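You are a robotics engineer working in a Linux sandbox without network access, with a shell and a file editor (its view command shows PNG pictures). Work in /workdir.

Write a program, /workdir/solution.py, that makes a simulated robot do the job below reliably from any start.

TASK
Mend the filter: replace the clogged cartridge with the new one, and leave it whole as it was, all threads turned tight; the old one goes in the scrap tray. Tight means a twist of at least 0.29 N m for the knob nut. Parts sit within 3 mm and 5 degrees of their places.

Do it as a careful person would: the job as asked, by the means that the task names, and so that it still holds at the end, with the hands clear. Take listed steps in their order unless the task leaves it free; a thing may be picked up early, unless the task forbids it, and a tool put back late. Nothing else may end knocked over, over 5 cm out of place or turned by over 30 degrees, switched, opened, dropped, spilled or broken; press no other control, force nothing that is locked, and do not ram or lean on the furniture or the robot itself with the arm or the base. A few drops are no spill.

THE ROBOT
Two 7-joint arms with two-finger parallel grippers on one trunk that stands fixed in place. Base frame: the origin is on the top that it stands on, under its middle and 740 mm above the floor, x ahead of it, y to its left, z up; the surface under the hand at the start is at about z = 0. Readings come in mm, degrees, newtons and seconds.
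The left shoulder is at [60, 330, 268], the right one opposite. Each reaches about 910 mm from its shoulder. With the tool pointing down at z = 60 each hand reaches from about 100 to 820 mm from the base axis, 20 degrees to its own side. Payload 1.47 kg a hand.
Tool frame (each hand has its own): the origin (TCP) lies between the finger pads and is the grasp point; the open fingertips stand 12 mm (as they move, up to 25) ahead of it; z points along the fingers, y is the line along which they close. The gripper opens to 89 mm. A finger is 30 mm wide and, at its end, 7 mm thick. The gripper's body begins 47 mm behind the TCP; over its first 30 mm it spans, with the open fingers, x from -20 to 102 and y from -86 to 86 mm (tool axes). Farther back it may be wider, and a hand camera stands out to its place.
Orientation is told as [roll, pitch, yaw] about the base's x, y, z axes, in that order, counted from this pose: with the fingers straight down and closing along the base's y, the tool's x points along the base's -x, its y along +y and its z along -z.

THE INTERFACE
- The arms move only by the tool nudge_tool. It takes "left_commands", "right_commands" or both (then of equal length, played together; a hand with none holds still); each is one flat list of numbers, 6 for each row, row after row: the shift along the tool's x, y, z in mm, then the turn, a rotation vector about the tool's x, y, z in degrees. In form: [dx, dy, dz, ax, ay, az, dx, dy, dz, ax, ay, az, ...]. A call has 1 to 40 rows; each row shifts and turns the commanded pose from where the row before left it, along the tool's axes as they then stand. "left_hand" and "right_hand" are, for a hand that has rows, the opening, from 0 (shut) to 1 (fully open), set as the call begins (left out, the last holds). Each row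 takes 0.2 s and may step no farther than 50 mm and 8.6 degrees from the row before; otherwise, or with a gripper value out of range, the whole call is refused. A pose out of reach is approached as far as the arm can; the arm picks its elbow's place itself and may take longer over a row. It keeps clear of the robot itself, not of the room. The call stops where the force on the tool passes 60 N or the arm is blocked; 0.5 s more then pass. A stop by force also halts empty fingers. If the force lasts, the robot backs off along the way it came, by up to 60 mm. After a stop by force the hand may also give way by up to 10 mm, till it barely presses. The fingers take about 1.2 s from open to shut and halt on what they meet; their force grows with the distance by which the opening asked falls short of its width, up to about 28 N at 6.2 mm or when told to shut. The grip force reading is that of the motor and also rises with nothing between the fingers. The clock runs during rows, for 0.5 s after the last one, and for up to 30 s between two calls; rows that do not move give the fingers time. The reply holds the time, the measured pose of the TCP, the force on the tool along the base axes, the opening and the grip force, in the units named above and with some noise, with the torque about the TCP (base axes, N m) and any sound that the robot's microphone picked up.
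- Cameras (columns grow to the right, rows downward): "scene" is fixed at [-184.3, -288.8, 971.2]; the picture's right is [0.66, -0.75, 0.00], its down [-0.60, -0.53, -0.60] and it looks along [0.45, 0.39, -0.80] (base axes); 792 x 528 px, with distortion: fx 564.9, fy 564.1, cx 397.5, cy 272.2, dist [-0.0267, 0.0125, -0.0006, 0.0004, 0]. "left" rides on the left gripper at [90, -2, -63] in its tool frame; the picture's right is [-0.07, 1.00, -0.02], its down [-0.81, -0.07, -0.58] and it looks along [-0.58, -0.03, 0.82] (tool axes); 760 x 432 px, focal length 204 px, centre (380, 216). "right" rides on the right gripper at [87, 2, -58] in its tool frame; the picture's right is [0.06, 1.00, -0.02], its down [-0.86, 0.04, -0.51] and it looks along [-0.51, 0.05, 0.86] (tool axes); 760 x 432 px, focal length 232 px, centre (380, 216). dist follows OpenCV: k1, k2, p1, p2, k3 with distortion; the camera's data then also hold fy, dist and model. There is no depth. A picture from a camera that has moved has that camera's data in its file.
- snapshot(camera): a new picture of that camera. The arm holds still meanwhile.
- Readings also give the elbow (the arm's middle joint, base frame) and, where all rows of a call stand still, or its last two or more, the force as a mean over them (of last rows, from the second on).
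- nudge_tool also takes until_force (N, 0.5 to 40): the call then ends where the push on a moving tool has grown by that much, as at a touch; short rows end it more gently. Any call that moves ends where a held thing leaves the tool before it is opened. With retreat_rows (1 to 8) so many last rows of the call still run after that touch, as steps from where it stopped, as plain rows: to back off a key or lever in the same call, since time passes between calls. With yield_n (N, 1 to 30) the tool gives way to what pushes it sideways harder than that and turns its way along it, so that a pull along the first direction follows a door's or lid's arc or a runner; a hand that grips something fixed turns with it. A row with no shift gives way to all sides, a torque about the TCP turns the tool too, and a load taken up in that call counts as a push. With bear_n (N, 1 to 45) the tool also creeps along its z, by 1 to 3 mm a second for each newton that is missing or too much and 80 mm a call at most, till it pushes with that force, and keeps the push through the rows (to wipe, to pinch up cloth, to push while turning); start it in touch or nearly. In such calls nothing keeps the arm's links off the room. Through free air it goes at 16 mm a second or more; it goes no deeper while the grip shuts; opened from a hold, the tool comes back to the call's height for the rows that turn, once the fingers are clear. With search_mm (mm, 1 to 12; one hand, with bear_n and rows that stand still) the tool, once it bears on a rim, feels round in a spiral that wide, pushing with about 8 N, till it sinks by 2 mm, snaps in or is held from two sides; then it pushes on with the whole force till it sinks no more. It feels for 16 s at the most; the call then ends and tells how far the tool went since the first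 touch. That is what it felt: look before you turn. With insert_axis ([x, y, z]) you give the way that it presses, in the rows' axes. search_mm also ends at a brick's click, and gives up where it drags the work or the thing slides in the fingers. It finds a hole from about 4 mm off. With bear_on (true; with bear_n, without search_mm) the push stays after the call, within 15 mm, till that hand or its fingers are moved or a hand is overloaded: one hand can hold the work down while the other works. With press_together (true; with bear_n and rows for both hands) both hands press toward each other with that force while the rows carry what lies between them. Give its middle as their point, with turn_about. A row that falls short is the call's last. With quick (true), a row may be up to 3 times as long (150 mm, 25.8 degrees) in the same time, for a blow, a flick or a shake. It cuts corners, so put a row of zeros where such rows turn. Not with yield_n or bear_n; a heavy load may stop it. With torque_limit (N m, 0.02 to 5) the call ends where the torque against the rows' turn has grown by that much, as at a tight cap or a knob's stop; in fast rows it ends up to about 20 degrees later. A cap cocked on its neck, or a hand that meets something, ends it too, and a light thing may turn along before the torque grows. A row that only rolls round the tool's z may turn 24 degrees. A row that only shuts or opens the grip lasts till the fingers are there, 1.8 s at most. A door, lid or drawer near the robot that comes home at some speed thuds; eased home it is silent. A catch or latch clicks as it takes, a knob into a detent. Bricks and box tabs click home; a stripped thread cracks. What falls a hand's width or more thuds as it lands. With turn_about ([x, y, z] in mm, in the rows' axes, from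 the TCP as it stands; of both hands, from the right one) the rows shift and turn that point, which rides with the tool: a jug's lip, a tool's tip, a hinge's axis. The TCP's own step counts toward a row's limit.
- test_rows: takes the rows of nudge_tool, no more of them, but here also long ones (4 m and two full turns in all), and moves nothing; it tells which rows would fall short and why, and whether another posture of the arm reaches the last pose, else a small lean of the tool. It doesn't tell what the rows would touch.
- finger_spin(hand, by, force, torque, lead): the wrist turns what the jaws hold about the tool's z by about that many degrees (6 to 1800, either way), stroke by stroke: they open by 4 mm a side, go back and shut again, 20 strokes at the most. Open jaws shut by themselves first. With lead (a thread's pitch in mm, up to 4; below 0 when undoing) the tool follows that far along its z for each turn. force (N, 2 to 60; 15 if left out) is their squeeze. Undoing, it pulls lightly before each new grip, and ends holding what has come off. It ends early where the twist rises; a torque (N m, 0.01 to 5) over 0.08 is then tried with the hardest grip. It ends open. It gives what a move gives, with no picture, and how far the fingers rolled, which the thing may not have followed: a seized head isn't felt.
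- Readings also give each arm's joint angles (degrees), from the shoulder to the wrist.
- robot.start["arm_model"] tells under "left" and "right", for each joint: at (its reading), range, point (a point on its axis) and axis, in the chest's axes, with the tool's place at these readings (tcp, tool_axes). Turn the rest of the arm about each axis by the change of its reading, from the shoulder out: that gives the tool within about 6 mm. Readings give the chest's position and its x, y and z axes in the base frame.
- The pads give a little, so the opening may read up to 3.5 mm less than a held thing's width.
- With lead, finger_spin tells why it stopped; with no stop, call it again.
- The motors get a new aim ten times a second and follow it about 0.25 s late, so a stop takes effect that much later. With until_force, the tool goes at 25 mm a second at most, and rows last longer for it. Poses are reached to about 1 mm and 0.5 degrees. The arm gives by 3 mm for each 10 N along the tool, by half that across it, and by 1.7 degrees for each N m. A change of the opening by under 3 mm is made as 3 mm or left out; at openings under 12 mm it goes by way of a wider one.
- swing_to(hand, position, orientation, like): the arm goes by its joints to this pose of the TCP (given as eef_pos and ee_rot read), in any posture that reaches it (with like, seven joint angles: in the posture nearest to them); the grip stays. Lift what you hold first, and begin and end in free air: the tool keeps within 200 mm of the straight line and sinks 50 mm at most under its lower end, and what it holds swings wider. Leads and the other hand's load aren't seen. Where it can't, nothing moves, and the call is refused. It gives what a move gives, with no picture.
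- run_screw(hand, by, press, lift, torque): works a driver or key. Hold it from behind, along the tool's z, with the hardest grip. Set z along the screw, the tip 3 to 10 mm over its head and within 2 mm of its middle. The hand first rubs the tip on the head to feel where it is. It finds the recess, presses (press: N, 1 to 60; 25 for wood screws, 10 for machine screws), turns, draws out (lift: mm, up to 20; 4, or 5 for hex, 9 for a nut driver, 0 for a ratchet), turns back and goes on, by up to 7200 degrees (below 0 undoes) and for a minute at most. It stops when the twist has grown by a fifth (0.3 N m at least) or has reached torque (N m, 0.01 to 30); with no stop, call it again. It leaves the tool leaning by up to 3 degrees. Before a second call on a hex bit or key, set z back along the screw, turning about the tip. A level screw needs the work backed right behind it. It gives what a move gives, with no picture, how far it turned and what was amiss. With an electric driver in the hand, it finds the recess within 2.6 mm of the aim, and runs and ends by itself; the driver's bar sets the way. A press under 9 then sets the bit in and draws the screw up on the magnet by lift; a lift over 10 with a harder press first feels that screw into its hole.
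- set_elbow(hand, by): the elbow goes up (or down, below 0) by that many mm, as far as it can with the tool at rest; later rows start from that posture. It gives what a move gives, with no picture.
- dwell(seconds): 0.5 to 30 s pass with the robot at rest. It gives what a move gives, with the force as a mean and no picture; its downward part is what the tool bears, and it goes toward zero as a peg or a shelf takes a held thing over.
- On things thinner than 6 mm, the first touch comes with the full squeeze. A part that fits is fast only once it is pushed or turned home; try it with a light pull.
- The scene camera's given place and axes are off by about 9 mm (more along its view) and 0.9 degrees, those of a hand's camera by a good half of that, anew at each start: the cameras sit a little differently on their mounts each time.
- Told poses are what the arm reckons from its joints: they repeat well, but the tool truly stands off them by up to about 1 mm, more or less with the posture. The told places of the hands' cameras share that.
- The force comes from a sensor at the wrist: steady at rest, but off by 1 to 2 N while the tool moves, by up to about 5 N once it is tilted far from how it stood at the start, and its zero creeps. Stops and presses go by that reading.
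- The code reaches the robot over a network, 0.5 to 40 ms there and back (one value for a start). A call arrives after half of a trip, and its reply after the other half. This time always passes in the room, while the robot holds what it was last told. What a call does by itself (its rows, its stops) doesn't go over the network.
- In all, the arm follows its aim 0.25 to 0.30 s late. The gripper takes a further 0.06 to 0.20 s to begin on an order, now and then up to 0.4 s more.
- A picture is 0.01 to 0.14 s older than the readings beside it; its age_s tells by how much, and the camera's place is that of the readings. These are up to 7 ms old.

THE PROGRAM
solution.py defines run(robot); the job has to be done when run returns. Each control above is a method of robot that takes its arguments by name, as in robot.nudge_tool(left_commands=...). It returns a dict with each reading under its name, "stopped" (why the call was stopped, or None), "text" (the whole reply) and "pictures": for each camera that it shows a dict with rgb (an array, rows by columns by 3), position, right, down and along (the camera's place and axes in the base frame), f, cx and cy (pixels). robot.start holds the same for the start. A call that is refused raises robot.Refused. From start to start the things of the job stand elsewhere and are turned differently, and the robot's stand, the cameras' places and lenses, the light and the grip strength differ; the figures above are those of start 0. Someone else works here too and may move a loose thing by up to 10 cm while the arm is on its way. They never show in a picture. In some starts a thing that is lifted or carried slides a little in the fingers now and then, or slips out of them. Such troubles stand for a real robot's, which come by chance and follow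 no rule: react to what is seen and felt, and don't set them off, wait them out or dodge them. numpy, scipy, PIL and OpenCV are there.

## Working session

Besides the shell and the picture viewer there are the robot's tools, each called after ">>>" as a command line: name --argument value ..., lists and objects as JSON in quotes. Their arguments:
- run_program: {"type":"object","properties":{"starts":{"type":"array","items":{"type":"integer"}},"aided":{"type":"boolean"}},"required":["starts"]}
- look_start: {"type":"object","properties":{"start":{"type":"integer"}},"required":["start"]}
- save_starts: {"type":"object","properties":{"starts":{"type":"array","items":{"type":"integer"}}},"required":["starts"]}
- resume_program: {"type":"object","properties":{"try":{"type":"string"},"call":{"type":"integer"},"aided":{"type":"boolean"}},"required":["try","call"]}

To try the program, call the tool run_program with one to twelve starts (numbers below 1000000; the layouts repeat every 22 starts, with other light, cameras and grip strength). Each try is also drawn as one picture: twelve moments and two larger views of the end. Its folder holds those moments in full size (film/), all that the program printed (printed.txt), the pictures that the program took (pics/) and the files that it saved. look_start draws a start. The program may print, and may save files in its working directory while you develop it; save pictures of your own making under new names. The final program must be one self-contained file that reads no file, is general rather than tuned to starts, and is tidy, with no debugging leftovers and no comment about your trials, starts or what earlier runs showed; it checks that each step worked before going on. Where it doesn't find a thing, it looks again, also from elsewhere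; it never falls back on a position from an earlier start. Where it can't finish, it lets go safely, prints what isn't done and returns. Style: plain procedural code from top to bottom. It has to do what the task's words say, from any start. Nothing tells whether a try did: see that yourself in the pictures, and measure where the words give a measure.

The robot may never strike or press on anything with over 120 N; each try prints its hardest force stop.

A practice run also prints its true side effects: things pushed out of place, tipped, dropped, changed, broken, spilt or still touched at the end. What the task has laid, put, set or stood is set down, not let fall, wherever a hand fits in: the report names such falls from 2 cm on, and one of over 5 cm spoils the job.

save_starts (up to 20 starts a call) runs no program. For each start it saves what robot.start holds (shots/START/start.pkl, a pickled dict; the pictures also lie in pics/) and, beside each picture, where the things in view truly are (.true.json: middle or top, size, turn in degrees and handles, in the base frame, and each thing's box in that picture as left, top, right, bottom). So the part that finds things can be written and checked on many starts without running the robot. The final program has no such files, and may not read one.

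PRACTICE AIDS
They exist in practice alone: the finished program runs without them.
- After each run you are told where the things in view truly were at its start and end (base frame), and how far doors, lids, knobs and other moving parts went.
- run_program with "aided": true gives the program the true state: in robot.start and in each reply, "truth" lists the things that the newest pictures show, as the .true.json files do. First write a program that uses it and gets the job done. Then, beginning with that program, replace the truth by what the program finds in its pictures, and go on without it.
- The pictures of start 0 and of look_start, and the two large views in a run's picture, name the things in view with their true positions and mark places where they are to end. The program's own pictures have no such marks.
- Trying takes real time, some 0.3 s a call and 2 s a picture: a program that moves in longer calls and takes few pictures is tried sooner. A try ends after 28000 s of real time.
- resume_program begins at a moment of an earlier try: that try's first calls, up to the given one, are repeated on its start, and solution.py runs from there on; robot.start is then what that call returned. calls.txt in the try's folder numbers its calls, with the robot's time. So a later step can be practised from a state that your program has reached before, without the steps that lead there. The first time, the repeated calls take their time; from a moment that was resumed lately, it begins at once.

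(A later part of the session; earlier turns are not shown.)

```bash
cd /workdir; sed -n 560,1100p dev/core.py
```

```text
            picture = look()
        hole = find(picture, NUT, job.top[NUT], 10)
        if hole is not None:
            sights.append((picture, project(picture, hole, job.fix)))
    if not solve_sights(sights, None):
        raise Trouble("the sights of the knob nut do not agree")
    pose = np.r_[job.top[NUT] + FINGERTIP * UP, here()[3], 0]
    move(at_height(pose, pose[2] + 20))
    jaws(18)
    touched = here()[2] - FINGERTIP if feel(at_height(pose, pose[2] - 18), step=2, force=3) else None
    move(at_height(pose, pose[2] + 20))
    jaws(89)
    if touched is None or not solve_sights(sights, touched):
        raise Trouble("the knob nut is not felt where it was seen")
    red, green, _ = colours(sights[-1][0], sheet(job.top[NUT], 12, 2)).T
    job.orange = np.nanmedian(red - green)


# ---------------------------------------------------------------- handling parts

def close_in(name, pose, above):
    """Bring the open fingers round a part, looking twice on the way that it stays where it was seen."""
    if approach(at_height(pose, job.top[name][2] + above + 35)):
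        return False
    z = height_of(name, job.top[name], 12)
    if z is None or feel(at_height(pose, z + above)):
        return False
    z = height_of(name, at_height(job.top[name], z), 3)
    if z is not None:
        job.top[name][2] = z
    return z is not None


def grip(name, leans=LEANS, twist=0):
    """Take a standing part by its top."""
    job.lost = name
    for _ in range(3):
        locate(name)
        above = SHAPES[name]["above"]
        pose = stance_at(name, job.top[name] + above * UP, 0 * UP, leans, twist=twist, lift=size(name, "height") - 15)
        travel(pose, size(name, "width") + 22)
        if close_in(name, pose, above + (min(4, abs(pose[4]) / 4) if name in (NUT, COVER) else 0)):
            jaws(0)
            if abs(job.reading["right_opening"] - size(name, "width")) < 5:
                place, turn = tool()
                job.lost, job.held, job.lean = None, name, pose[4]
                job.offset = turn.T @ (job.top[name] - place) * [1, 0, 1]
                return
            jaws(size(name, "width") + 22)
    raise Trouble(f"the {name} cannot be gripped")


def release():
    """Let go of the held part and draw back."""
    name, job.held = job.held, None
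    place, turn = tool()
    job.top[name] = place + turn @ job.offset
    jaws(job.reading["right_opening"] + 20)
    rise()


def check_standing(name):
    """See that a part stands where it was left, if need be from straight above."""
    top = job.top[name]
    for above in (False, True):
        seen = find(look_down_on(top) if above else look(), name, top, 0)
        if seen is not None and apart(seen, top) < 12:
            return
    job.lost = name
    raise Trouble(f"the {name} does not stand where it was left")


def set_down(spots, floor, later=()):
    """Set the held part on the first of the spots that the hand can get at and that bears it where it should."""
    name = job.held
    rise()
    for spot in spots:
        top = at_height(spot, floor + size(name, "height"))
        pose = stance(top, job.offset, [job.lean], lift=20 * len(later), margins=[5 + 15 * len(later)], later=later)
        if pose is not None:
            travel(pose)
            if not approach(at_height(pose, pose[2] + 15)) and feel(at_height(pose, pose[2] - 15), step=3):
                job.offset += tool()[1][2] * (pose[2] - here()[2])
                release()
                return
    raise Trouble(f"there is no room to set the {name} down")


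def park():
    name = job.held
    set_down(free_spots(name), job.table)
    check_standing(name)


def take_upright(name):
    """Grip a part with the fingers straight down; one in an awkward place is first brought out of it."""
    grip(name)
    if job.lean:
        park()
        grip(name, [0])


def lower_over_rod(seat):
    """Lower the held part over the rod till its top is seen at the height `seat`."""
    name = job.held
    pose = stance_at(ROD, at_height(job.top[ROD], seat), job.offset, [0])
    travel(pose)
    for feeling_round in (False, False, True):
        if feeling_round:
            nudge(np.zeros((3, 6)), bear_n=5, search_mm=5)
            job.top[ROD][:2] += (here() - pose)[:2]
            pose = here()
        feel(at_height(pose, seat + job.offset[2] - 5))
        place, turn = tool()
        seen = height_of(name, place + turn @ job.offset, 14)
        if seen is not None:
            job.offset[2] = place[2] - seen  # it may have slid in the fingers
        if place[2] - job.offset[2] < seat + 2.2:
            return
    raise Trouble(f"the {name} does not go down onto its seat")


def stroke_range():
    """The twists between which the hand can turn on the knob."""
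    pose = here()
    ends = [next((end for end in side * np.array([120, 90, 60, 30])
                  if in_reach([np.r_[pose[:3], azimuth(pose) + end + side * 10, 0]])), 0) for side in (-1, 1)]
    if ends[1] - ends[0] < 60:
        raise Trouble("the hand has no room to turn the knob nut")
    return ends


def roll_to(twist, lead=0.0, **options):
    """Turn the hand about the rod, following a thread's lead; returns why it stopped early, or None."""
    by = twist_of(here()) - twist
    count = int(abs(by) / 23.5) + 1
    return nudge([[0, 0, lead * by / count / 360, 0, 0, by / count]] * count, **options)


def regrip_nut(twist):
    job.held = None
    jaws(size(NUT, "width") + 12)
    if roll_to(twist):
        raise Trouble("the hand met something beside the knob nut")
    job.held = NUT
    jaws(0)


def pull_off():
    """Pull lightly on the held nut, and a little harder where it gives; tells whether it has left its thread."""
    start = here()[2]
    for force in (3, 4, 5):
        nudge([[0, 0, -0.5, 0, 0, 0]] * 10, until_force=force)
        if not 0.5 < here()[2] - start < 3:
            break
    return here()[2] - start > 2


def unscrew():
    """Loosen the held nut, bearing down so that the housing stays, and undo it stroke by stroke till it is off."""
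    if pull_off():
        return
    low, high = stroke_range()
    nudge([[0, 0, 0, 0, 0, 0]] * 3 + [[0, 0, 0, 0, 0, -5]] * 8, bear_n=6)
    for _ in range(MOST_TURNING // (high - low)):
        regrip_nut(low)
        on_thread = here()[2] - job.offset[2] < job.table + size(NUT, "fitted") + THREAD_LENGTH
        roll_to(high, PITCH * job.scale * on_thread, torque_limit=0.3)
        if pull_off():
            return
    raise Trouble("the knob nut does not come off")


def tighten():
    """Turn the seated nut on in small steps, bearing down so that the housing stays; returns the twist reached."""
    twists = []
    while len(twists) < 4 or len(twists) < 10 and np.mean(twists[-4:]) < TIGHT_AIM:
        nudge([[0, 0, 0, 0, 0, 1.5]] * 2, bear_n=6)
        twists.append(job.reading["right_wrist_torque"][2] - job.torque_zero)
    return np.mean(twists[-4:])


def screw_down():
    """Run the held nut down its thread and tighten it."""
    low, high = stroke_range()
    for _ in range(MOST_TURNING // (high - low)):
        if roll_to(low, PITCH * job.scale, torque_limit=0.15):
            if twist_of(here()) < low + 25:
                regrip_nut(low + 50)
            if tighten() > TIGHT + 0.04:
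                return
        regrip_nut(high)
    raise Trouble("the knob nut does not come tight")


# ---------------------------------------------------------------- fallen parts

def edge_map(picture, name):
    """Each pixel's edge as a complex number: its strength, and twice the angle of its normal.

    For the nut only the edges near its colour count.
    """
    shades = np.log(picture["rgb"] + 20.0)
    across, down = (ndimage.gaussian_filter(shades, (1, 1, 0), order) for order in ((0, 1, 0), (1, 0, 0)))
    edges = ndimage.gaussian_filter(((across + 1j * down) ** 2).sum(axis=2), 0.7)
    if name == NUT:
        red, green, blue = np.log(picture["rgb"] + 10.0).transpose(2, 0, 1)
        orange = ndimage.binary_opening((abs(red - green - job.orange) < 0.22) & (green - blue > 0.2), np.ones((3, 3)))
        edges *= ndimage.maximum_filter(orange, 17)
    return edges / (np.abs(edges) + 0.01)


def visible_edges(name, axis, sight):
    """Points on a part's edges, counted from its foot, and their directions, as seen from the side `sight`."""
    body = np.array(BODIES[name]) * job.scale
    side = np.cross(axis, sight) / np.linalg.norm(np.cross(axis, sight))
    spokes = Rotation.from_rotvec(np.arange(0, 360, 18)[:, None] * axis, degrees=True).apply(side)
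    points, runs = [], []
    for radius, foot, top in body:
        rim, line = radius * spokes, np.arange(foot + 3, top, 6)[:, None] * axis
        points += [rim + foot * axis, rim + top * axis, line + radius * side, line - radius * side]
        runs += [np.cross(axis, spokes)] * 2 + [np.tile(axis, (len(line), 1))] * 2
    points, runs = np.vstack(points), np.vstack(runs)
    nearer = points[:, None] + np.array([2, 5, 10, 20, 35])[:, None] * sight / np.linalg.norm(sight)
    along, out = (nearer @ axis)[..., None], np.linalg.norm(np.cross(nearer, axis), axis=2)[..., None]
    hidden = ((out < body[:, 0]) & (body[:, 1] < along) & (along < body[:, 2])).any(axis=(1, 2))
    return points[~hidden], runs[~hidden]


def foot_height(name, tilt):
    """How high the middle of a tilted part's foot is over what it rests on."""
    sin, _, cos = direction(tilt, 0)
    return job.scale * max(radius * sin - level * cos for radius, *levels in BODIES[name] for level in levels)


def fit_body(name, views, place, step):
    """How a part rests near a place: how well its edges show there, its waist's middle, its tilt and its yaw."""
    raised = apart(place, job.top[CUP]) < PLATE_RADIUS or apart(place, job.top[TRAY]) < size(TRAY, "radius")
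    floors = job.table + np.array([0, 4, 8] if raised else [0])
    fits = []
    for tilt in RESTS[name]:
        for yaw in range(0, 360, 3 * step if tilt % 180 else 360):
            axis = direction(tilt, yaw)
            waist = size(name, "waist") * axis
            foot = at_height(place - waist, foot_height(name, tilt))
            feet = np.vstack([sheet(foot + floor * UP, 6 * step, step).reshape(-1, 3) for floor in floors])
            score = np.zeros(len(feet))
            for picture, edges in views:
                points, runs = visible_edges(name, axis, picture["position"] - foot)
                runs = project(picture, foot + points + runs, job.fix) - project(picture, foot + points, job.fix)
                pixels = project(picture, feet[:, None] + points, job.fix)
                seen = ndimage.map_coordinates(edges, [pixels[..., 1], pixels[..., 0]], order=0)
                score += np.maximum(0, -(seen * np.exp(-2j * np.angle(runs @ [1, 1j]))).real).mean(axis=1)
            fits.append((score.max() / len(views), feet[score.argmax()] + waist, tilt, yaw))
    return max(fits, key=lambda fit: fit[0])


def vacant(place, name):
    """Whether no other tall thing takes up a place."""
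    others = posts(name)
    return clearance(place, others[others[:, 3] > job.table + 45]) > 1


def likely_places(name):
    """Where to look for a fallen part: where it was last, then where the table has changed and it may show."""
    yield at_height(job.top[name], job.table + 20)
    views = [(picture, edge_map(picture, name)) for picture in sweep()]
    points = sheet([330, 0, job.table + 20], 560, 4)
    changes = [colours(now, points) - colours(then, points) for then, (now, _) in zip(job.survey, views)]
    changes = np.linalg.norm([change - np.nanmedian(change, axis=(0, 1)) for change in changes], axis=3)
    change = ndimage.gaussian_filter(np.nan_to_num(np.sort(changes, axis=0)[:2].mean(axis=0)).clip(0, 0.6), 3)
    change[(np.linalg.norm(points[..., :2] - SHOULDER, axis=2) > 800) | (abs(points[..., 0] - 330) > 360)] = 0
    fits = []
    for _ in range(25):
        place = points[np.unravel_index(change.argmax(), change.shape)]
        change[np.linalg.norm(points - place, axis=2) < 40] = 0
        fits.append(fit_body(name, views, place, 5))
    visited = []
    for score, place, _, _ in sorted(fits, key=lambda fit: -fit[0]):
        if score > 0.12 and len(visited) < 4 and vacant(place, name) and all(apart(place, p) > 35 for p in visited):
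            visited.append(place)
            yield place


def find_fallen(name):
    """Measure a fallen part from all sides; returns its waist's middle, its tilt and its yaw."""
    for place in likely_places(name):
        views = []
        for lean, twist in ((30, 0), (-10, -120), (-10, -45), (-10, 45), (-10, 120)):
            pose = stance(place, np.array([-60, 0, 205]), [lean, 10], twist=twist)
            if pose is not None:
                travel(pose)
                picture = look()
                views.append((picture, edge_map(picture, name)))
        if len(views) > 2:
            for step in (5, 2, 2):
                score, place, tilt, yaw = fit_body(name, views, place, step)
            if score > 0.37 and vacant(place, name):
                return place, tilt, yaw
    raise Trouble(f"the {name} is not to be seen")


def turning_grip(name, waist, tilt, yaw):
    """A pose in which to take a fallen part, the way to tip the hand (1 or -1), and the tilt to bring it to.

    That is the next rest toward upright or, where the hand has no room for the turn, the tilt that it has.
    The pose is None where the part is hemmed in.
    """
    on_side = RESTS[name][1]
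    yaws = (yaw, yaw + 180) if name in (OLD, NEW) else (yaw,)  # a cartridge's ends are alike
    for goal, margin in ((on_side if tilt > on_side else 0, 5), (tilt, 5), (tilt, -10)):
        for way in (1, -1):
            leans = [lean for lean in (0, 20, -20, 40, -30, 60, -35) if -35 <= lean + way * (tilt - goal) <= 60]
            if tilt > on_side:
                leans.sort(key=lambda lean: abs(lean + 32 * way))  # the fingers hold best square to its axis
            headings = [end + 90 - 90 * way for end in yaws if tilt < 180]
            pose = stance(waist, SHAPES[name]["behind"] * UP, leans, name, lift=size(name, "height") / 2,
                          margins=[margin], headings=headings)
            if pose is not None:
                return pose, way, goal
    return None, 1, tilt


def grip_fallen(name, pose):
    """Take a fallen part across its axis; tells whether it is held."""
    width = 2 * BODIES[name][1][0] * job.scale
    travel(pose, width + 20)
    if approach(at_height(pose, pose[2] + 40)) or feel(pose):
        if here()[2] > pose[2] + 7:
            return False
        move(at_height(pose, here()[2] + 2))
    jaws(0)
    if not width - 3 < job.reading["right_opening"] < 2 * size(name, "radius") + 3:
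        jaws(width + 20)
        return False
    job.held = name
    return True


def drag_out(name, waist):
    """Press the shut fingertips on a part that is hemmed in and draw it toward the open table near the filter."""
    rise()
    ends = waist + [40 * direction(90, yaw) for yaw in range(0, 360, 20)]
    way = ends[np.argmax(2 * clearance(ends, posts(name)) - [apart(end, job.top[CUP]) for end in ends])] - waist
    height = 2 * (waist[2] - job.table)
    pose = stance_at(name, at_height(waist - way / 8, job.table + height), FINGERTIP * UP, LEANS)
    travel(pose, 0)
    if not approach(at_height(pose, pose[2] + 20)) and feel(at_height(pose, pose[2] - height + 12)):
        nudge(rows_through([here()] * 3 + [here() + np.r_[way, 0, 0]], 3, 4), bear_n=6)
    rise()


def turn_over(name, waist, tilt, yaw):
    """Tip a fallen part with the hand and set it on a bare spot, with room for the next turn if it needs one."""
    pose, way, goal = turning_grip(name, waist, tilt, yaw)
    if pose is None or not grip_fallen(name, pose):
        drag_out(name, waist)
        return
    place, turn = tool()
    waist_height = foot_height(name, goal) + size(name, "waist") * direction(goal, 0)[2]
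    job.lean = pose[4] + way * (tilt - goal)
    job.offset = turn.T @ (waist - place) * [1, 0, 1] + axes(0, job.lean)[2] * (size(name, "height") - waist_height)
    set_down(free_spots(name), job.table, later=[15 - 45 * way] if goal else [])


def reset_arm():
    """Take the empty hand high up and into the working posture, since a steep lean can flip its wrist."""
    jaws(89)
    nudge(rows_through([at_height(here(), SURVEY[0][2])], 45, 7.5))
    swing("right", SURVEY[0], WORKING_POSTURE)


def find_over_rod(name):
    """The top of a part that has fallen back over the rod, where the cover may hang on its tip; else None."""
    seat = at_height(job.top[ROD], job.table + size(name, "fitted"))
    picture = look_down_on(seat)
    for lift in range(0, 41, 10) if name == COVER else [0]:
        found = find(picture, name, seat + lift * UP, 0)
        if found is not None and apart(found, seat) < 8 + lift / 2:
            return found
    return None


def find_again(name):
    """Find a part that went astray, and stand it up if it has fallen over."""
    reset_arm()
    found = find_over_rod(name)
    if found is not None:
        job.top[name] = found
        return
    locate(TRAY)
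    for _ in range(6):
        waist, tilt, yaw = find_fallen(name)
        job.top[name] = at_height(waist, waist[2] - size(name, "waist") + size(name, "height"))
        if tilt == 0 or name == OLD and in_tray(OLD):
            return
        turn_over(name, waist, tilt, yaw)
        reset_arm()
    raise Trouble(f"the {name} cannot be stood up")


# ---------------------------------------------------------------- the steps

def measure_filter():
    """measure the filter"""
    survey()
    calibrate()
    job.torque_zero = job.reading["right_wrist_torque"][2]
    grip(NUT, [0], twist=-105)
    job.scale = (job.reading["right_opening"] + 0.4) / SHAPES[NUT]["width"]
    job.table = job.top[NUT][2] - size(NUT, "fitted")
    stack_under_nut()
    for name in (NEW, TRAY):
        job.top[name][2] = job.table + size(name, "height")
    job.leaflet = map_leaflet(job.survey[:3])


def remove_nut():
    """take the knob nut off"""
    if on_filter(NUT):
        if not job.held:
            grip(NUT, [0], twist=-105)
        unscrew()
        park()


def remove_cover():
    """take the cover off"""
    if on_filter(COVER):
        grip(COVER, [0])
        job.seat.setdefault(COVER, job.top[COVER][2])
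        park()


def scrap_old():
    """put the clogged cartridge in the scrap tray"""
    if not in_tray(OLD):
        top = at_height(job.top[TRAY], job.table + size(OLD, "height"))
        grip(OLD, [stance_at(TRAY, top, 0 * UP, LEANS)[4]])
        job.seat.setdefault(NEW, job.top[OLD][2])
        locate(TRAY)
        set_down([job.top[TRAY], job.top[TRAY] + 20 * direction(90, azimuth(top))], job.table + TRAY_FLOOR)
        check_standing(OLD)


def fit_new():
    """fit the new cartridge"""
    take_upright(NEW)
    locate(CUP)
    lower_over_rod(job.seat[NEW])
    release()
    check_standing(NEW)


def fit_cover():
    """put the cover back"""
    take_upright(COVER)
    locate(CUP)
    lower_over_rod(job.seat[COVER])
    release()
    check_standing(COVER)


def fit_nut():
    """screw the knob nut on tight"""
    seat = job.seat[COVER] + size(NUT, "height")
    take_upright(NUT)
    if not on_filter(NUT):
        tip, clarity = outline(locate(COVER), size(ROD, "edge"), job.top[ROD], 3.5)
        if clarity:
            job.top[ROD] = tip
        lower_over_rod(seat + THREAD_LENGTH)
    screw_down()
    jaws(size(NUT, "width") + 12)
    seen = height_of(NUT, at_height(job.top[ROD], seat), 8)
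    if seen is None or seen > seat + 3:
        raise Trouble("the knob nut does not sit on the cover")
    job.offset[2] = here()[2] - seen
    release()
    check_standing(NUT)


def empty_hand():
    """Leave a nut that is on the rod there, set any other held part down, and draw back."""
    job.lost = job.held or job.lost
    if job.held == NUT and apart(here(), job.top[ROD]) < 8 and here()[2] - job.offset[2] < job.top[ROD][2] + 19:
        release()
    elif job.held:
        set_down(free_spots(job.held), job.table)
    rise()


def recover():
    """Get back to a state from which a step can be begun anew."""
    empty_hand()
    if job.lost:
        find_again(job.lost)
        job.lost = None


def attempt(step):
    """Do a step, recovering and trying again where it goes wrong; tells whether it is done."""
    for tries in range(6):
        try:
            if tries:
                recover()
            step()
            return True
        except (Trouble, job.robot.Refused) as trouble:
            print(f"Trying to {step.__doc__}: {trouble}.")
    return False


def withdraw():
    """get the hand clear"""
    empty_hand()
    travel(SURVEY[0])


def let_go():
    """set the held part down where the hand is"""
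    feel(at_height(here(), job.table + FINGERTIP))
    release()


def run(robot):
    vars(job).update(robot=robot, reading=robot.start, fix=np.zeros(6), scale=0.97, table=-3.0, top={}, seat={},
                     leaflet=np.empty((0, 4)), held=None, lost=None)
    steps = [clear_arms, measure_filter, remove_nut, remove_cover, scrap_old, fit_new, fit_cover, fit_nut]
    while steps and attempt(steps[0]):
        steps.pop(0)
    if not attempt(withdraw) and job.held:
        attempt(let_go)
    print("Not done: " + "; ".join(step.__doc__ for step in steps) if steps else "The filter is mended.")
```

```bash
cd /workdir; cat dev/wrap.py; echo ------; cat dev/undo_test.py; echo ------; cat dev/tight_test.py; echo -----; cat dev/mkres2.py; ls runs | tail -30
```

```text
# ======== development wrapper
import pickle as _pk, time as _tm, traceback as _tb
_LOG=open('log.txt','w'); _REC=[]; _T={}; _N=[0,0]
def _f(v):
    if isinstance(v,dict): return 'pic'
    if isinstance(v,(np.ndarray,list,tuple)):
        try: return '['+' '.join('%.1f'%x for x in np.hstack(v)[:8])+']'
        except Exception: return str(v)[:30]
    if isinstance(v,(float,np.floating)): return '%.2f'%v
    return str(v)[:60]
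def _log(*a): print(*a,file=_LOG,flush=True)
class _Proxy:
    def __init__(s,r): s._r=r; s.start=r.start; s.Refused=r.Refused
    def __getattr__(s,n):
        fn=getattr(s._r,n)
        def w(**kw):
            _N[0]+=1
            try: r=fn(**kw)
            except Exception as e:
                _log('  #%d %s REFUSED %s'%(_N[0],n,e)); raise
            t=r.get('truth') or []; t=t['things'] if isinstance(t,dict) else t
            for o in t:
                q=_T.get(o['name'])
                if q and 'centre' in o and o['name']!={'cover':'filter cover'}.get(job.held,job.held) and (np.linalg.norm(np.subtract(o['centre'],q['centre']))>2.5 or abs((o['yaw']-q['yaw']+180)%360-180)>(1.5 if 'housing' in o['name'] else 400)): _log('  MOVED',o['name'],_f(q['centre']),q['yaw'],'->',_f(o['centre']),o['yaw'],'tilt',o['tilt'],'seen at #%d'%_N[0])
                _T[o['name']]=o
            if n=='test_rows':
                if 'fall short' in r['text']: _log('  #%d test'%_N[0],r['text'][28:130].replace('\n',' '))
                return r
            if n=='snapshot':
                p=r['pictures'][kw['camera']]
                _REC.append(dict(n=_N[0],cam={k:v for k,v in p.items() if k!='rgb'},truth=dict(_T),tool=tool(),state={k:_pk.loads(_pk.dumps(v)) for k,v in vars(job).items() if k not in('robot','reading','pictures','survey')},stack=[f.name for f in _tb.extract_stack()[-12:-1] if f.name not in('w','g','run')]))
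                _log('  #%d snap'%_N[0]); return r
            opt={k:(round(v,2) if isinstance(v,float) else v) for k,v in kw.items() if not k.endswith('commands') and k not in('position','orientation','like')}
            line='  #%d t%.0f %s %s rot%s F%s Tz%.2f o%.1f %s'%(_N[0],r['time_s'],n[:5],_f(r['right_eef_pos']),_f(r['right_ee_rot']),_f(r['right_ft_force']),r['right_wrist_torque'][2],r['right_opening'],opt or '')
            nm={'cover':'filter cover'}.get(job.held,job.held)
            if nm in {o['name'] for o in t}:
                o=_T[nm]; R=Rotation.from_euler('xyz',r['right_ee_rot'],degrees=True).as_matrix()@DOWN
                line+=' INHAND %s tilt %s yaw %s'%(_f(R.T@(np.array(o['centre'])-r['right_eef_pos'])),o['tilt'],o['yaw'])
            if r['stopped']: line+=' STOP '+r['stopped'][:70]
            for l in r['text'].split('\n'):
                if not l.startswith(('time_s','left','right_','chest','right joints','stopped','head')): line+=' | '+l[:110]
            _log(line); return r
        return w
def _trace(n):
    fn=globals()[n]
    def g(*a,**k):
        quiet=n in('fit_body','grip_fallen','find_fallen','turning_grip','find','height_of','stance','tighten','stroke_range','solve_sights')
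        if not quiet: _log('>',n,*map(_f,a))
        try: r=fn(*a,**k)
        except Exception as e:
            _log('!',n,repr(e)); raise
        ex=''
        if n in('find','height_of','locate','grip','solve_sights','find_again'):
            name=a[1] if n=='find' else NUT if n=='solve_sights' else a[0]; o=_T.get({'cover':'filter cover','housing':'filter housing','rod':'filter housing'}.get(name,name))
            if not quiet or n=='solve_sights': ex=' top '+_f(job.top[name])
            if o: ex+=' TRUE %s tilt %s'%(_f([*o['centre'][:2],o['foot_top_z'][1]]),o['tilt'])
        if n=='fit_body': _log('< fit_body',a[3],'%.2f'%r[0],_f(r[1:]))
        elif quiet or ex: _log('<',n,*[_f(x) for x in a if not isinstance(x,dict)],'->',_f(r),ex)
        return r
    g.__name__=n; g.__doc__=fn.__doc__; globals()[n]=g
for _n,_v in list(globals().items()):
    if callable(_v) and getattr(_v,'__module__',None)==run.__module__ and not isinstance(_v,type) and (_n.startswith(('remove_','fit_','scrap_','measure_','stand_','check_')) or _n in 'drag_out pull_off grip_fallen find_fallen turning_grip turn_over find height_of solve_sights find_again stance stroke_range locate grip search calibrate survey set_down release lower_over_rod tighten unscrew screw_down recover'.split()): _trace(_n)
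_run=run
def run(robot):
    t=robot.start.get('truth') or []
    for o in (t['things'] if isinstance(t,dict) else t): _T[o['name']]=o
    try: _run(_Proxy(robot))
    finally:
        _pk.dump(_REC,open('rec.pkl','wb'))
        print('t',job.reading['time_s'],'calls',_N[0],'scale %.3f table %.1f'%(job.scale,job.table))
------
import numpy as np
def run(robot):
    def rel(r):
        t=r.get('truth') or []; t=t['things'] if isinstance(t,dict) else t
        y={o['name']:o.get('yaw') for o in t}
        return y.get('knob nut'),y.get('filter housing')
    r=robot.dwell(seconds=1); z=r['right_wrist_torque'][2]; print('open',rel(r))
    r=robot.nudge_tool(right_commands=[0]*6,right_hand=0); print('shut',rel(r),round(r['right_wrist_torque'][2]-z,2))
    out=[]
    for i in range(12):
        r=robot.nudge_tool(right_commands=[0,0,0,0,0,-0.75]*2,bear_n=8)
        out.append('%.2f%s'%(r['right_wrist_torque'][2]-z,rel(r)))
    print(' '.join(out))
------
import numpy as np
def run(robot):
    def rel(r):
        t=r.get('truth') or []; t=t['things'] if isinstance(t,dict) else t
        y={o['name']:o.get('yaw') for o in t}
        return '%d/%d'%(y.get('knob nut'),y.get('filter housing'))
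    T=lambda r:'%.2f'%r['right_wrist_torque'][2]
    r=robot.nudge_tool(right_commands=[0]*6,right_hand=0); print('shut',rel(r),T(r))
    for i in range(16):
        r=robot.nudge_tool(right_commands=[0,0,0,0,0,0.5]*2,bear_n=6)
        line=[rel(r),'%.1f'%r['right_ee_rot'][2],T(r),'dwell']
        for k in range(4): line.append(T(robot.dwell(seconds=0.5)))
        r=robot.dwell(seconds=2); line+=['long',T(r),'Fz %.1f'%r['right_ft_force'][2]]
        print(*line)
    print(r['text'][-700:])
-----
"""One resume build for several runs: picks the saved state by the hand's place."""
import sys,pickle,base64
body=sys.argv[1]; S=[]
for a in sys.argv[2:]:
    run,n=a.split(':'); R=pickle.load(open(f'runs/{run}/rec.pkl','rb')); r=[r for r in R if r['n']==int(n)][0]
    st=r['state']; nm=st['lost']
    if nm: st['top'][nm][:2]=r['truth'][{'cover':'filter cover'}.get(nm,nm)]['centre'][:2]
    S.append((r['tool'][0],st))
s=open('dev/core.py').read()+open('dev/wrap.py').read()+f'''
import base64 as _b
def _run(robot):
    S=_pk.loads(_b.b64decode({base64.b64encode(pickle.dumps(S))!r}))
    job.held=None; rd=robot.dwell(seconds=0.5)
    vars(job).update(min(S,key=lambda s:np.linalg.norm(s[0]-rd['right_eef_pos']))[1],robot=robot,reading=rd)
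    job.survey=list(sweep())
'''+''.join('    '+l+'\n' for l in body.split('\n'))
open('solution.py','w').write(s)
029_start62
030_start63
031_start73
031_start74
031_start75
031_start76
031_start77
031_start78
031_start79
031_start80
031_start81
031_start82
031_start83
031_start84
032_start73
033_start1001
033_start1002
033_start1003
033_start1004
033_start1005
033_start1006
033_start1007
033_start1008
033_start1009
033_start1010
033_start1011
034_start1006
035_start1002
036_start1007
037_start1002
```

```bash
cd /workdir; for r in 034_start1006 035_start1002 036_start1007 037_start1002; do echo == $r; head -c 2200 runs/$r/printed.txt; echo; done; tail -22 runs/033_start1002/calls.txt | cut -c1-220
```

```text
== 034_start1006
open (48.0, -86.0)
shut (48.0, -86.0) 0.12
-0.04(48.0, -86.0) -0.37(49.0, -86.0) -0.39(49.0, -86.0) -0.43(49.0, -86.0) -0.43(49.0, -86.0) -0.48(50.0, -86.0) -0.37(51.0, -86.0) -0.44(52.0, -86.0) -0.38(54.0, -86.0) -0.31(55.0, -86.0) -0.35(56.0, -86.0) -0.29(58.0, -86.0)

== 035_start1002
open (2.0, -76.0)
shut (2.0, -76.0) 0.16
-0.26(2.0, -76.0) -0.39(4.0, -76.0) -0.24(5.0, -76.0) -0.14(6.0, -76.0) -0.30(8.0, -76.0) -0.20(9.0, -76.0) -0.11(10.0, -76.0) -0.37(12.0, -76.0) -0.05(13.0, -76.0) -0.24(15.0, -76.0) -0.11(16.0, -76.0) -0.20(18.0, -76.0)

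== 036_start1007
open (-50.0, -141.0)
shut (-50.0, -141.0) -0.18
-0.40(-50.0, -141.0) -0.28(-49.0, -141.0) -0.36(-48.0, -141.0) -0.48(-47.0, -141.0) -0.51(-46.0, -141.0) -0.44(-45.0, -141.0) -0.42(-43.0, -141.0) -0.07(-42.0, -141.0) -0.26(-40.0, -141.0) -0.14(-39.0, -141.0) -0.11(-37.0, -141.0) -0.28(-36.0, -141.0)

== 037_start1002
shut 2/-76 -0.22
2/-76 175.1 0.30 dwell 0.33 0.24 0.20 0.04 long -0.17 Fz 7.1
2/-76 174.1 0.16 dwell 0.15 -0.03 0.02 0.08 long 0.13 Fz 1.4
2/-76 173.1 0.51 dwell 0.12 0.10 0.06 -0.05 long -0.11 Fz 1.4
1/-76 172.1 0.23 dwell 0.00 0.03 0.28 -0.01 long -0.12 Fz 6.1
1/-76 171.2 0.24 dwell 0.39 0.15 -0.06 0.00 long 0.22 Fz 0.8
1/-76 170.2 0.52 dwell 0.14 -0.02 0.27 0.27 long 0.08 Fz 2.3
1/-76 169.2 0.37 dwell 0.28 0.34 0.25 0.17 long 0.22 Fz 0.7
0/-76 168.2 0.39 dwell 0.23 0.33 0.23 0.06 long 0.04 Fz 4.3
0/-76 167.3 0.51 dwell 0.34 0.21 0.07 -0.02 long -0.14 Fz 7.3
0/-76 166.2 0.26 dwell 0.08 0.21 0.05 -0.07 long 0.10 Fz 2.5
0/-76 165.1 0.51 dwell 0.21 -0.01 0.18 0.11 long 0.13 Fz 0.6
-1/-76 164.0 0.30 dwell 0.12 -0.03 -0.09 -0.09 long 0.05 Fz 0.6
-1/-76 163.0 0.32 dwell 0.08 0.01 0.25 0.13 long -0.02 Fz 7.8
-1/-76 162.2 0.36 dwell 0.29 0.24 0.22 0.19 long 0.08 Fz 7.3
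-2/-76 161.2 0.46 dwell 0.23 0.18 -0.04 0.14 long -0.08 Fz 3.9
-2/-76 160.0 0.25 dwell 0.14 0.06 0.14 0.04 long 0.12 Fz 4.4
t_ee_rot: [0.1, 0.1, -57.9]
left_ft_force: [-0.7, 0.7, 0.2]
left_mean force: [-0.69, 0.67, 0.19]
left_wrist_torque: [-0.09, -0.11, -0.01]
left_opening: 88.8
left_finger_force: 0.0
left_joint angles: [-118.7, 23.0, -4.2, 73.3, 1.7, 83.8, -0.6]
left_elbow: [-20.8, 471.2, 517.0]
right_eef_pos: [221.5, -39.3, 136.2]
right_ee_rot: [0.2, 0.0, 159.5]
right_ft_force: [-0.1, 0.2, 4.4]
right_mean force: [-0.89, -1.48, 6.34]
right_wrist_torque: [0.03, -0.03, 0.12]
right_opening: 42.0
right_finger_force: 26.1
right_joint angles: [63.1, -18.9, -2.1, 152.2, -1.0, 46.8, 82.2]
right_elbow: [41.1, -371.2, 562.0]
chest position: [0.0, 0.0, 267.9]
chest axes: [[1.0, 0.0, 0.0], [0.0, 1.0, 0.0], [0.0, 0.0, 1.0]]

228 354.0 s nudge_tool
229 356.7 s nudge_tool
230 358.9 s nudge_tool
231 361.6 s nudge_tool
232 362.8 s nudge_tool
233 365.6 s nudge_tool
234 367.5 s nudge_tool
235 369.8 s nudge_tool
236 370.8 s nudge_tool
237 371.8 s nudge_tool
238 372.7 s nudge_tool
239 373.7 s nudge_tool
240 374.7 s nudge_tool
241 375.7 s nudge_tool
242 376.6 s nudge_tool
243 377.6 s nudge_tool
244 378.8 s nudge_tool
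245 378.8 s snapshot
246 380.1 s nudge_tool
247 381.1 s nudge_tool
248 381.1 s snapshot
249 383.1 s nudge_tool
```

```bash
cd /workdir; for r in runs/031_start7[4-9] runs/031_start8[0-4]; do echo == $r; grep -B13 "< tighten" $r/log.txt | grep -E "bear_n|torque_limit|MOVED|tighten" | sed -E 's/\{[^}]*\}//; s/nudge//' | cut -c1-150 | tail -12; done
```

```text
== runs/031_start74
  #395 t624  [191.0 73.2 160.1] rot[0.1 -0.1 131.8] F[-1.7 -2.9 3.8] Tz0.17 o41.6  INHAND [0.2 0.1 16.1] tilt 0 yaw -13.0 STOP stopped in row 11 (righ
  #399 t629  [191.0 73.4 160.2] rot[0.1 -0.1 179.4] F[-1.7 -5.2 9.0] Tz0.14 o41.6  INHAND [0.0 0.4 16.2] tilt 0 yaw -16.0
  #400 t630  [191.0 73.4 160.1] rot[0.2 -0.1 176.8] F[-2.0 -3.5 8.3] Tz0.29 o41.6  INHAND [0.1 0.3 16.1] tilt 0 yaw -18.0
  #401 t630  [191.0 73.4 160.0] rot[0.2 -0.2 173.7] F[-1.4 -3.9 7.4] Tz0.31 o41.6  INHAND [0.1 0.3 16.0] tilt 0 yaw -21.0
  #402 t632  [191.0 73.4 160.0] rot[0.2 -0.2 170.9] F[-1.4 -4.3 7.2] Tz0.38 o41.6  INHAND [0.1 0.3 16.0] tilt 0 yaw -24.0
  #403 t632  [191.0 73.4 160.0] rot[0.2 -0.2 168.2] F[-1.1 -4.2 7.2] Tz0.43 o41.6  INHAND [0.1 0.3 16.0] tilt 0 yaw -26.0
  #404 t633  [191.2 73.4 159.9] rot[0.3 -0.2 165.1] F[-0.5 -4.7 7.6] Tz0.47 o41.6  INHAND [-0.0 0.4 15.9] tilt 0 yaw -29.0
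  #405 t634  [191.3 73.3 159.9] rot[0.3 -0.2 162.2] F[-0.3 -2.6 4.4] Tz0.47 o41.6  INHAND [-0.1 0.3 15.9] tilt 0 yaw -30.0
< tighten -> 0.44 
== runs/031_start75
  #579 t847  [301.8 31.7 153.5] rot[0.2 0.2 115.9] F[2.2 -3.1 1.3] Tz0.02 o40.4  INHAND [-0.2 -0.4 14.5] tilt 0 yaw -150.0
  #583 t854  [301.8 32.5 153.0] rot[0.1 0.0 -112.6] F[0.5 0.2 0.4] Tz-0.21 o40.4  INHAND [-0.4 0.4 14.0] tilt 0 yaw 102.0 STOP stopped in row 7 (right
  #584 t855  [301.8 32.7 152.9] rot[0.3 0.0 -114.4] F[-1.8 -4.2 9.1] Tz0.29 o40.0  INHAND [-0.6 0.4 13.9] tilt 0 yaw 101.0
  #585 t856  [301.7 32.6 152.8] rot[0.4 0.0 -117.5] F[-0.1 -2.9 4.8] Tz0.17 o40.0  INHAND [-0.4 0.4 13.8] tilt 0 yaw 98.0
  #586 t857  [301.9 32.8 152.7] rot[0.4 0.1 -120.4] F[0.7 -0.1 3.7] Tz0.41 o40.0  INHAND [-0.7 0.4 13.7] tilt 0 yaw 96.0
  #587 t858  [302.0 32.8 152.6] rot[0.3 0.2 -123.3] F[0.1 -0.8 5.6] Tz0.47 o40.0  INHAND [-0.7 0.4 13.6] tilt 0 yaw 94.0
  #588 t859  [302.2 33.0 152.5] rot[0.3 0.1 -126.5] F[0.0 -1.2 5.7] Tz0.50 o40.4  INHAND [-0.9 0.4 13.5] tilt 0 yaw 93.0
  #589 t860  [302.4 33.3 152.7] rot[0.4 0.3 -129.2] F[0.8 -0.7 5.4] Tz0.55 o40.4  INHAND [-1.3 0.4 13.7] tilt 0 yaw 91.0
< tighten -> 0.47 
== runs/031_start76
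== runs/031_start77
  #494 t744  [202.0 42.2 157.8] rot[-0.1 0.0 128.5] F[-4.4 -3.6 3.0] Tz0.01 o41.6  INHAND [0.2 0.2 14.8] tilt 0 yaw -22.0
  #498 t753  [202.1 41.4 156.4] rot[0.0 -0.1 -112.9] F[-0.4 -0.7 -1.2] Tz-0.21 o41.6  INHAND [0.5 -0.3 13.4] tilt 0 yaw -144.0 STOP stopped in row 8 (
  #499 t754  [202.1 41.5 156.4] rot[0.0 -0.1 -114.4] F[-2.7 -8.0 11.2] Tz0.34 o41.6  INHAND [0.4 -0.3 13.4] tilt 0 yaw -146.0
  #500 t755  [202.1 41.5 156.4] rot[0.0 -0.1 -117.3] F[-1.4 -4.4 3.6] Tz0.27 o41.6  INHAND [0.4 -0.3 13.4] tilt 0 yaw -149.0
  #501 t756  [202.0 41.5 156.4] rot[0.0 -0.1 -120.0] F[-0.5 -5.6 6.3] Tz0.29 o41.6  INHAND [0.5 -0.2 13.4] tilt 0 yaw -151.0
  #502 t757  [202.0 41.6 156.4] rot[0.0 -0.1 -123.2] F[-1.3 -6.0 6.0] Tz0.38 o41.6  INHAND [0.4 -0.2 13.4] tilt 0 yaw -154.0
  #503 t758  [202.0 41.6 156.4] rot[0.0 0.0 -126.1] F[-1.2 -4.5 4.2] Tz0.50 o41.6  INHAND [0.3 -0.2 13.4] tilt 0 yaw -157.0
  #504 t759  [202.0 41.7 156.3] rot[0.1 0.0 -128.9] F[-1.2 -5.4 6.1] Tz0.60 o41.6  INHAND [0.2 -0.2 13.3] tilt 0 yaw -160.0
< tighten -> 0.44 
== runs/031_start78
  #408 t656  [222.5 -38.8 160.9] rot[0.0 0.1 120.3] F[1.8 0.1 0.9] Tz0.02 o42.5  INHAND [-0.1 0.5 16.9] tilt 0 yaw -119.0
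  #412 t665  [222.7 -39.0 159.7] rot[-0.1 -0.1 -158.1] F[-0.2 1.1 0.9] Tz-0.23 o42.5  INHAND [-0.6 -0.2 16.7] tilt 0 yaw 84.0 STOP stopped in row 9 (r
  #413 t666  [222.7 -39.0 159.6] rot[-0.1 -0.1 -160.1] F[-1.2 -2.2 6.0] Tz0.07 o42.5  INHAND [-0.6 -0.2 16.6] tilt 0 yaw 82.0
  #414 t667  [222.7 -39.0 159.6] rot[-0.1 0.0 -163.1] F[-1.4 -2.2 6.2] Tz0.19 o42.5  INHAND [-0.7 -0.2 16.6] tilt 0 yaw 79.0
  #415 t668  [222.7 -39.0 159.6] rot[0.0 0.1 -165.8] F[-1.2 -2.1 5.8] Tz0.45 o42.5  INHAND [-0.7 -0.2 16.6] tilt 0 yaw 77.0
  #416 t668  [223.0 -38.9 159.5] rot[0.0 0.1 -168.5] F[-0.2 -1.1 5.2] Tz0.52 o42.5  INHAND [-1.0 -0.1 16.5] tilt 0 yaw 75.0
  #417 t670  [223.7 -39.0 159.4] rot[-0.1 0.1 -171.9] F[1.6 -3.1 5.8] Tz0.53 o42.5  INHAND [-1.7 -0.2 16.4] tilt 0 yaw 74.0
  #418 t670  [224.1 -39.0 159.4] rot[0.0 0.1 -174.7] F[1.4 -3.7 7.3] Tz0.48 o42.1  INHAND [-2.1 -0.2 16.4] tilt 0 yaw 73.0
< tighten -> 0.49 
== runs/031_start79
  #371 t528  [335.3 -7.6 164.9] rot[0.0 -0.1 109.1] F[-1.7 1.2 -0.4] Tz0.04 o43.2  INHAND [0.6 -0.5 14.9] tilt 0 yaw 131.0
  #375 t536  [335.4 -7.8 164.0] rot[0.1 -0.2 -141.7] F[1.0 -0.3 -0.3] Tz-0.18 o43.2  INHAND [0.4 0.5 14.0] tilt 0 yaw 0.0 STOP stopped in row 8 (right
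  #376 t536  [335.4 -7.8 164.0] rot[0.1 0.0 -143.7] F[-1.3 -3.1 9.9] Tz0.21 o43.2  INHAND [0.4 0.5 14.0] tilt 0 yaw -2.0
  #377 t538  [335.4 -7.9 164.0] rot[0.2 0.1 -146.5] F[0.8 -0.7 5.2] Tz0.16 o43.2  INHAND [0.4 0.4 14.0] tilt 0 yaw -5.0
  #378 t538  [335.4 -7.8 163.9] rot[0.2 0.2 -149.5] F[-0.1 -1.8 6.9] Tz0.47 o43.2  INHAND [0.4 0.4 13.9] tilt 0 yaw -8.0
  #379 t539  [335.4 -7.8 163.9] rot[0.2 0.2 -152.3] F[0.8 -1.6 5.6] Tz0.43 o43.2  INHAND [0.4 0.4 13.9] tilt 0 yaw -10.0
  #380 t540  [335.4 -7.8 163.8] rot[0.3 0.2 -155.0] F[0.7 -1.0 5.0] Tz0.61 o43.2  INHAND [0.4 0.4 13.8] tilt 0 yaw -12.0
  #381 t541  [335.4 -7.8 163.6] rot[0.2 0.1 -158.0] F[0.5 -1.2 5.5] Tz0.66 o43.2  INHAND [0.5 0.4 13.6] tilt 0 yaw -14.0
< tighten -> 0.54 
== runs/031_start80
  #506 t791  [290.5 -1.1 172.1] rot[-0.1 0.1 115.0] F[3.5 1.5 -0.3] Tz0.00 o44.5  INHAND [-1.2 0.0 16.1] tilt 0 yaw -164.0
  #510 t800  [290.6 -1.2 170.7] rot[0.0 0.1 115.0] F[4.0 1.1 -0.3] Tz0.01 o44.5  INHAND [-1.4 0.0 15.7] tilt 0 yaw -44.0
  #514 t807  [290.0 -0.2 170.9] rot[0.0 0.4 -49.5] F[0.4 -1.4 1.4] Tz-0.19 o44.5  INHAND [0.0 0.1 15.9] tilt 0 yaw -90.0 STOP stopped in row 4 (right 
  #515 t808  [290.0 -0.2 170.8] rot[0.1 0.3 -51.3] F[-0.1 -3.9 7.1] Tz0.43 o44.5  INHAND [0.1 0.1 15.8] tilt 0 yaw -91.0
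  #516 t809  [290.0 -0.1 170.8] rot[0.1 0.2 -54.2] F[0.1 -3.2 5.1] Tz0.50 o44.5  INHAND [0.0 0.0 15.8] tilt 0 yaw -94.0
  #517 t810  [289.8 0.1 170.7] rot[0.2 0.2 -57.1] F[0.1 -2.6 5.1] Tz0.57 o44.5  INHAND [-0.2 0.1 15.7] tilt 0 yaw -96.0
  #518 t811  [289.7 0.2 170.7] rot[0.3 0.4 -60.0] F[-0.3 -3.8 7.4] Tz0.51 o44.5  INHAND [-0.4 0.1 15.7] tilt 0 yaw -97.0
< tighten -> 0.51 
== runs/031_start81
  #424 t690  [264.6 20.3 165.9] rot[-0.1 0.1 119.5] F[0.7 1.0 0.1] Tz-0.04 o44.0  INHAND [-0.1 0.7 15.9] tilt 0 yaw -167.0
  #428 t699  [265.0 20.2 165.1] rot[-0.1 0.0 143.7] F[-2.1 -0.9 4.2] Tz-0.21 o44.0  INHAND [-0.7 0.8 16.1] tilt 0 yaw -22.0 STOP stopped in row 11 (ri
  #432 t704  [265.6 20.2 165.4] rot[-0.1 0.2 168.0] F[-2.3 -4.0 7.0] Tz0.30 o44.0  INHAND [-1.6 0.6 16.4] tilt 0 yaw -24.0
  #433 t705  [265.7 20.2 165.4] rot[0.0 0.3 165.2] F[-1.2 -2.8 6.3] Tz0.48 o44.0  INHAND [-1.7 0.6 16.4] tilt 0 yaw -26.0
  #434 t706  [265.9 20.1 165.3] rot[0.0 -0.1 162.1] F[-0.7 -2.8 5.9] Tz0.51 o44.0  INHAND [-1.7 0.7 16.3] tilt 0 yaw -29.0
  #435 t707  [265.9 20.0 165.2] rot[0.0 0.1 159.1] F[0.7 -3.5 6.8] Tz0.52 o44.0  INHAND [-1.8 0.7 16.2] tilt 0 yaw -30.0
< tighten -> 0.45 
== runs/031_start82
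  #440 t632  [358.1 -16.4 168.5] rot[-0.2 -0.1 106.5] F[0.8 0.2 0.4] Tz-0.02 o43.3  INHAND [-0.7 1.0 14.5] tilt 0 yaw 50.0
  #444 t641  [358.0 -16.2 167.7] rot[-0.2 -0.1 146.4] F[2.7 2.8 0.1] Tz-0.28 o43.3  INHAND [-0.9 0.4 14.7] tilt 0 yaw -150.0 STOP stopped in row 11 (r
  #445 t642  [358.0 -16.2 167.6] rot[0.0 0.0 144.8] F[-3.0 -4.1 4.7] Tz0.10 o43.3  INHAND [-0.9 0.4 14.6] tilt 0 yaw -152.0
  #446 t642  [358.1 -16.2 167.4] rot[0.1 0.0 141.7] F[0.7 1.0 2.8] Tz0.42 o43.3  INHAND [-1.0 0.5 14.4] tilt 0 yaw -154.0
  #447 t644  [358.1 -16.2 167.2] rot[0.1 -0.2 138.9] F[-3.4 -4.3 9.4] Tz0.34 o43.3  INHAND [-0.9 0.5 14.2] tilt 0 yaw -157.0
  #448 t644  [358.0 -16.2 167.3] rot[0.1 -0.1 135.9] F[-4.6 -4.4 10.7] Tz0.48 o43.3  INHAND [-0.8 0.5 14.3] tilt 0 yaw -159.0
  #449 t645  [357.9 -16.1 167.0] rot[-0.1 0.0 133.1] F[-1.6 -1.4 8.5] Tz0.57 o43.3  INHAND [-0.7 0.6 14.0] tilt 0 yaw -161.0
< tighten -> 0.45 
== runs/031_start83
  #377 t570  [305.8 -34.7 158.0] rot[0.0 0.0 109.7] F[0.3 -3.6 2.6] Tz0.00 o40.5  INHAND [0.3 -0.1 13.0] tilt 0 yaw 159.0
  #381 t578  [305.7 -34.6 157.1] rot[0.0 -0.2 171.3] F[-2.9 -0.6 2.6] Tz-0.21 o40.5  INHAND [0.4 0.4 12.1] tilt 0 yaw -18.0 STOP stopped in row 10 (ri
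  #382 t580  [305.7 -34.5 157.1] rot[0.0 -0.1 169.4] F[-4.4 -0.5 4.8] Tz0.20 o40.5  INHAND [0.4 0.4 12.1] tilt 0 yaw -20.0
  #383 t580  [305.7 -34.5 157.1] rot[0.1 -0.1 166.7] F[-5.0 -1.7 7.2] Tz0.35 o40.5  INHAND [0.4 0.4 12.1] tilt 0 yaw -23.0
  #384 t581  [305.8 -34.5 157.1] rot[0.1 -0.1 163.6] F[-3.1 0.0 4.5] Tz0.41 o40.5  INHAND [0.4 0.4 12.1] tilt 0 yaw -26.0
  #385 t582  [305.8 -34.5 157.0] rot[0.1 -0.1 160.8] F[-4.6 -2.5 7.3] Tz0.49 o40.5  INHAND [0.4 0.4 12.0] tilt 0 yaw -28.0
  #386 t583  [306.0 -34.5 157.0] rot[0.2 -0.1 158.1] F[-4.2 -2.2 7.4] Tz0.43 o40.5  INHAND [0.2 0.4 12.0] tilt 0 yaw -31.0
  #387 t584  [306.2 -34.6 157.0] rot[0.3 0.0 155.1] F[-2.3 -3.3 6.4] Tz0.59 o40.5  INHAND [-0.0 0.4 12.0] tilt 0 yaw -33.0
< tighten -> 0.48 
== runs/031_start84
  #537 t892  [279.9 -52.9 153.4] rot[-0.1 -0.3 111.6] F[-6.0 -3.1 5.2] Tz0.03 o41.2  INHAND [0.2 -0.0 13.4] tilt 0 yaw -59.0
  #541 t901  [280.3 -53.4 151.9] rot[-0.1 -0.2 168.1] F[0.3 -0.5 0.1] Tz-0.26 o41.2  INHAND [-0.3 -0.3 12.9] tilt 0 yaw 118.0 STOP stopped in row 10 (
  #542 t902  [280.2 -53.3 151.9] rot[0.0 0.1 166.7] F[-0.6 -4.2 8.3] Tz0.33 o41.2  INHAND [-0.3 -0.2 12.9] tilt 0 yaw 117.0
  #543 t903  [280.2 -53.4 151.9] rot[0.0 0.2 163.7] F[-0.7 -4.5 7.7] Tz0.31 o41.2  INHAND [-0.3 -0.3 12.9] tilt 0 yaw 114.0
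  #544 t904  [280.2 -53.4 151.9] rot[0.0 0.0 160.8] F[-0.2 -4.3 6.4] Tz0.45 o41.2  INHAND [-0.3 -0.3 12.9] tilt 0 yaw 111.0
  #545 t905  [280.1 -53.4 151.8] rot[0.0 0.2 157.9] F[-0.3 -4.6 6.9] Tz0.46 o41.2  INHAND [-0.3 -0.3 12.8] tilt 0 yaw 109.0
  #546 t906  [280.1 -53.4 151.8] rot[0.0 0.2 155.2] F[0.7 -4.3 6.0] Tz0.43 o41.2  INHAND [-0.3 -0.3 12.8] tilt 0 yaw 106.0
  #547 t907  [280.1 -53.4 151.8] rot[0.0 0.1 152.2] F[1.8 -3.5 4.2] Tz0.63 o41.6  INHAND [-0.3 -0.3 12.8] tilt 0 yaw 103.0
< tighten -> 0.49 
```

```bash
cd /workdir; cat > dev/tight2.py <<'E'
import numpy as np
def run(robot):
    def rel(r):
        t=r.get('truth') or []; t=t['things'] if isinstance(t,dict) else t
        y={o['name']:o.get('yaw') for o in t}
        return '%s/%s'%(y.get('knob nut'),y.get('filter housing'))
    def show(r): print(rel(r),'%.1f'%r['right_ee_rot'][2],'T%.2f'%r['right_wrist_torque'][2],'F',r['right_ft_force'],r['right_eef_pos'],r['right_opening'])
    show(robot.start)
    for i in range(16):
        show(robot.nudge_tool(right_commands=[0,0,0,0,0,STEP]*2,bear_n=6))
STEP=1.5
E
cp dev/tight2.py solution.py
```

```text
(no output)
```

>>> resume_program --try "033_start1002" --call 235 --aided true

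```text
start 1002: the program ran to its end; ended at 385 s after 16 calls; force stops 0; side effects: rf knob is still touched; picture: runs/038_start1002/film.png
truly, at the start (base frame, mm): filter housing middle [222.0, -39.0, 69.0], turned -76.0 degrees; new cartridge middle [294.0, 302.0, 34.0], turned -24.0 degrees; filter cover middle [222.0, -39.0, 98.0], turned -76.0 degrees; knob nut middle [222.0, -39.0, 145.0], turned 8.0 degrees; clogged cartridge middle [222.0, -39.0, 59.0], turned -76.0 degrees; tray top [266.0, -310.0, -5.0], turned -93.0 degrees; leaflet middle [554.0, 230.0, 124.0], turned -70.0 degrees; scrap tray middle [266.0, -310.0, 8.0], turned -93.0 degrees
truly, at the end (base frame, mm): filter housing middle [222.0, -39.0, 69.0], turned -76.0 degrees; new cartridge middle [222.0, -38.0, 59.0], turned -32.0 degrees; filter cover middle [223.0, -39.0, 98.0], turned -75.0 degrees; knob nut middle [222.0, -39.0, 143.0], turned -10.0 degrees; clogged cartridge middle [267.0, -310.0, 38.0], turned -131.0 degrees; tray top [266.0, -310.0, -5.0], turned -93.0 degrees; scrap tray middle [266.0, -310.0, 8.0], turned -93.0 degrees; leaflet middle [554.0, 230.0, 124.0], turned -70.0 degrees
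23.0/-76.0 -161.3 T-0.21 F [-0.9, -1.2, 0.9] [221.7, -39.1, 158.2] 42.4
21.0/-76.0 -163.0 T0.21 F [0.1, -1.2, 4.1] [221.7, -39.1, 158.2] 42.4
18.0/-76.0 -166.3 T0.33 F [-1.7, -2.4, 6.4] [221.7, -39.1, 158.2] 42.4
15.0/-76.0 -169.0 T0.38 F [-0.6, -0.2, 4.9] [221.7, -39.1, 158.2] 42.4
12.0/-76.0 -171.8 T0.39 F [-0.5, -1.9, 6.0] [221.7, -39.1, 158.1] 42.4
10.0/-76.0 -174.6 T0.48 F [-0.5, -0.3, 4.7] [221.7, -39.1, 158.1] 42.4
7.0/-76.0 -177.7 T0.49 F [-1.4, -1.3, 6.6] [221.7, -39.1, 158.1] 42.4
4.0/-76.0 179.5 T0.41 F [-0.1, -2.2, 4.9] [221.7, -39.2, 158.1] 42.4
2.0/-76.0 176.4 T0.53 F [-0.7, -3.2, 7.2] [221.8, -39.1, 158.1] 42.4
0.0/-76.0 173.4 T0.62 F [-0.5, -1.5, 5.7] [222.0, -39.2, 158.0] 42.0
-2.0/-76.0 170.6 T0.61 F [0.3, -2.2, 5.6] [222.5, -39.3, 157.9] 42.0
-3.0/-76.0 167.9 T0.72 F [-0.1, -4.1, 8.5] [222.6, -39.4, 157.9] 42.0
-5.0/-76.0 164.8 T0.65 F [-1.7, -3.2, 7.6] [222.3, -39.4, 157.8] 42.4
-7.0/-76.0 161.8 T0.77 F [1.5, -4.3, 6.5] [222.5, -39.5, 157.7] 42.4
-9.0/-76.0 158.9 T0.82 F [1.8, -4.0, 6.3] [222.5, -39.5, 157.6] 42.4
-9.0/-76.0 155.7 T0.79 F [1.9, -2.9, 4.5] [222.5, -39.6, 157.4] 42.4
-10.0/-76.0 152.6 T0.61 F [0.4, -4.3, 6.0] [222.3, -39.3, 157.0] 42.4
```

```bash
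cd /workdir; cp dev/core.py solution.py; cmp solution.py dev/core_v5.py && echo same
```

```text
same
```

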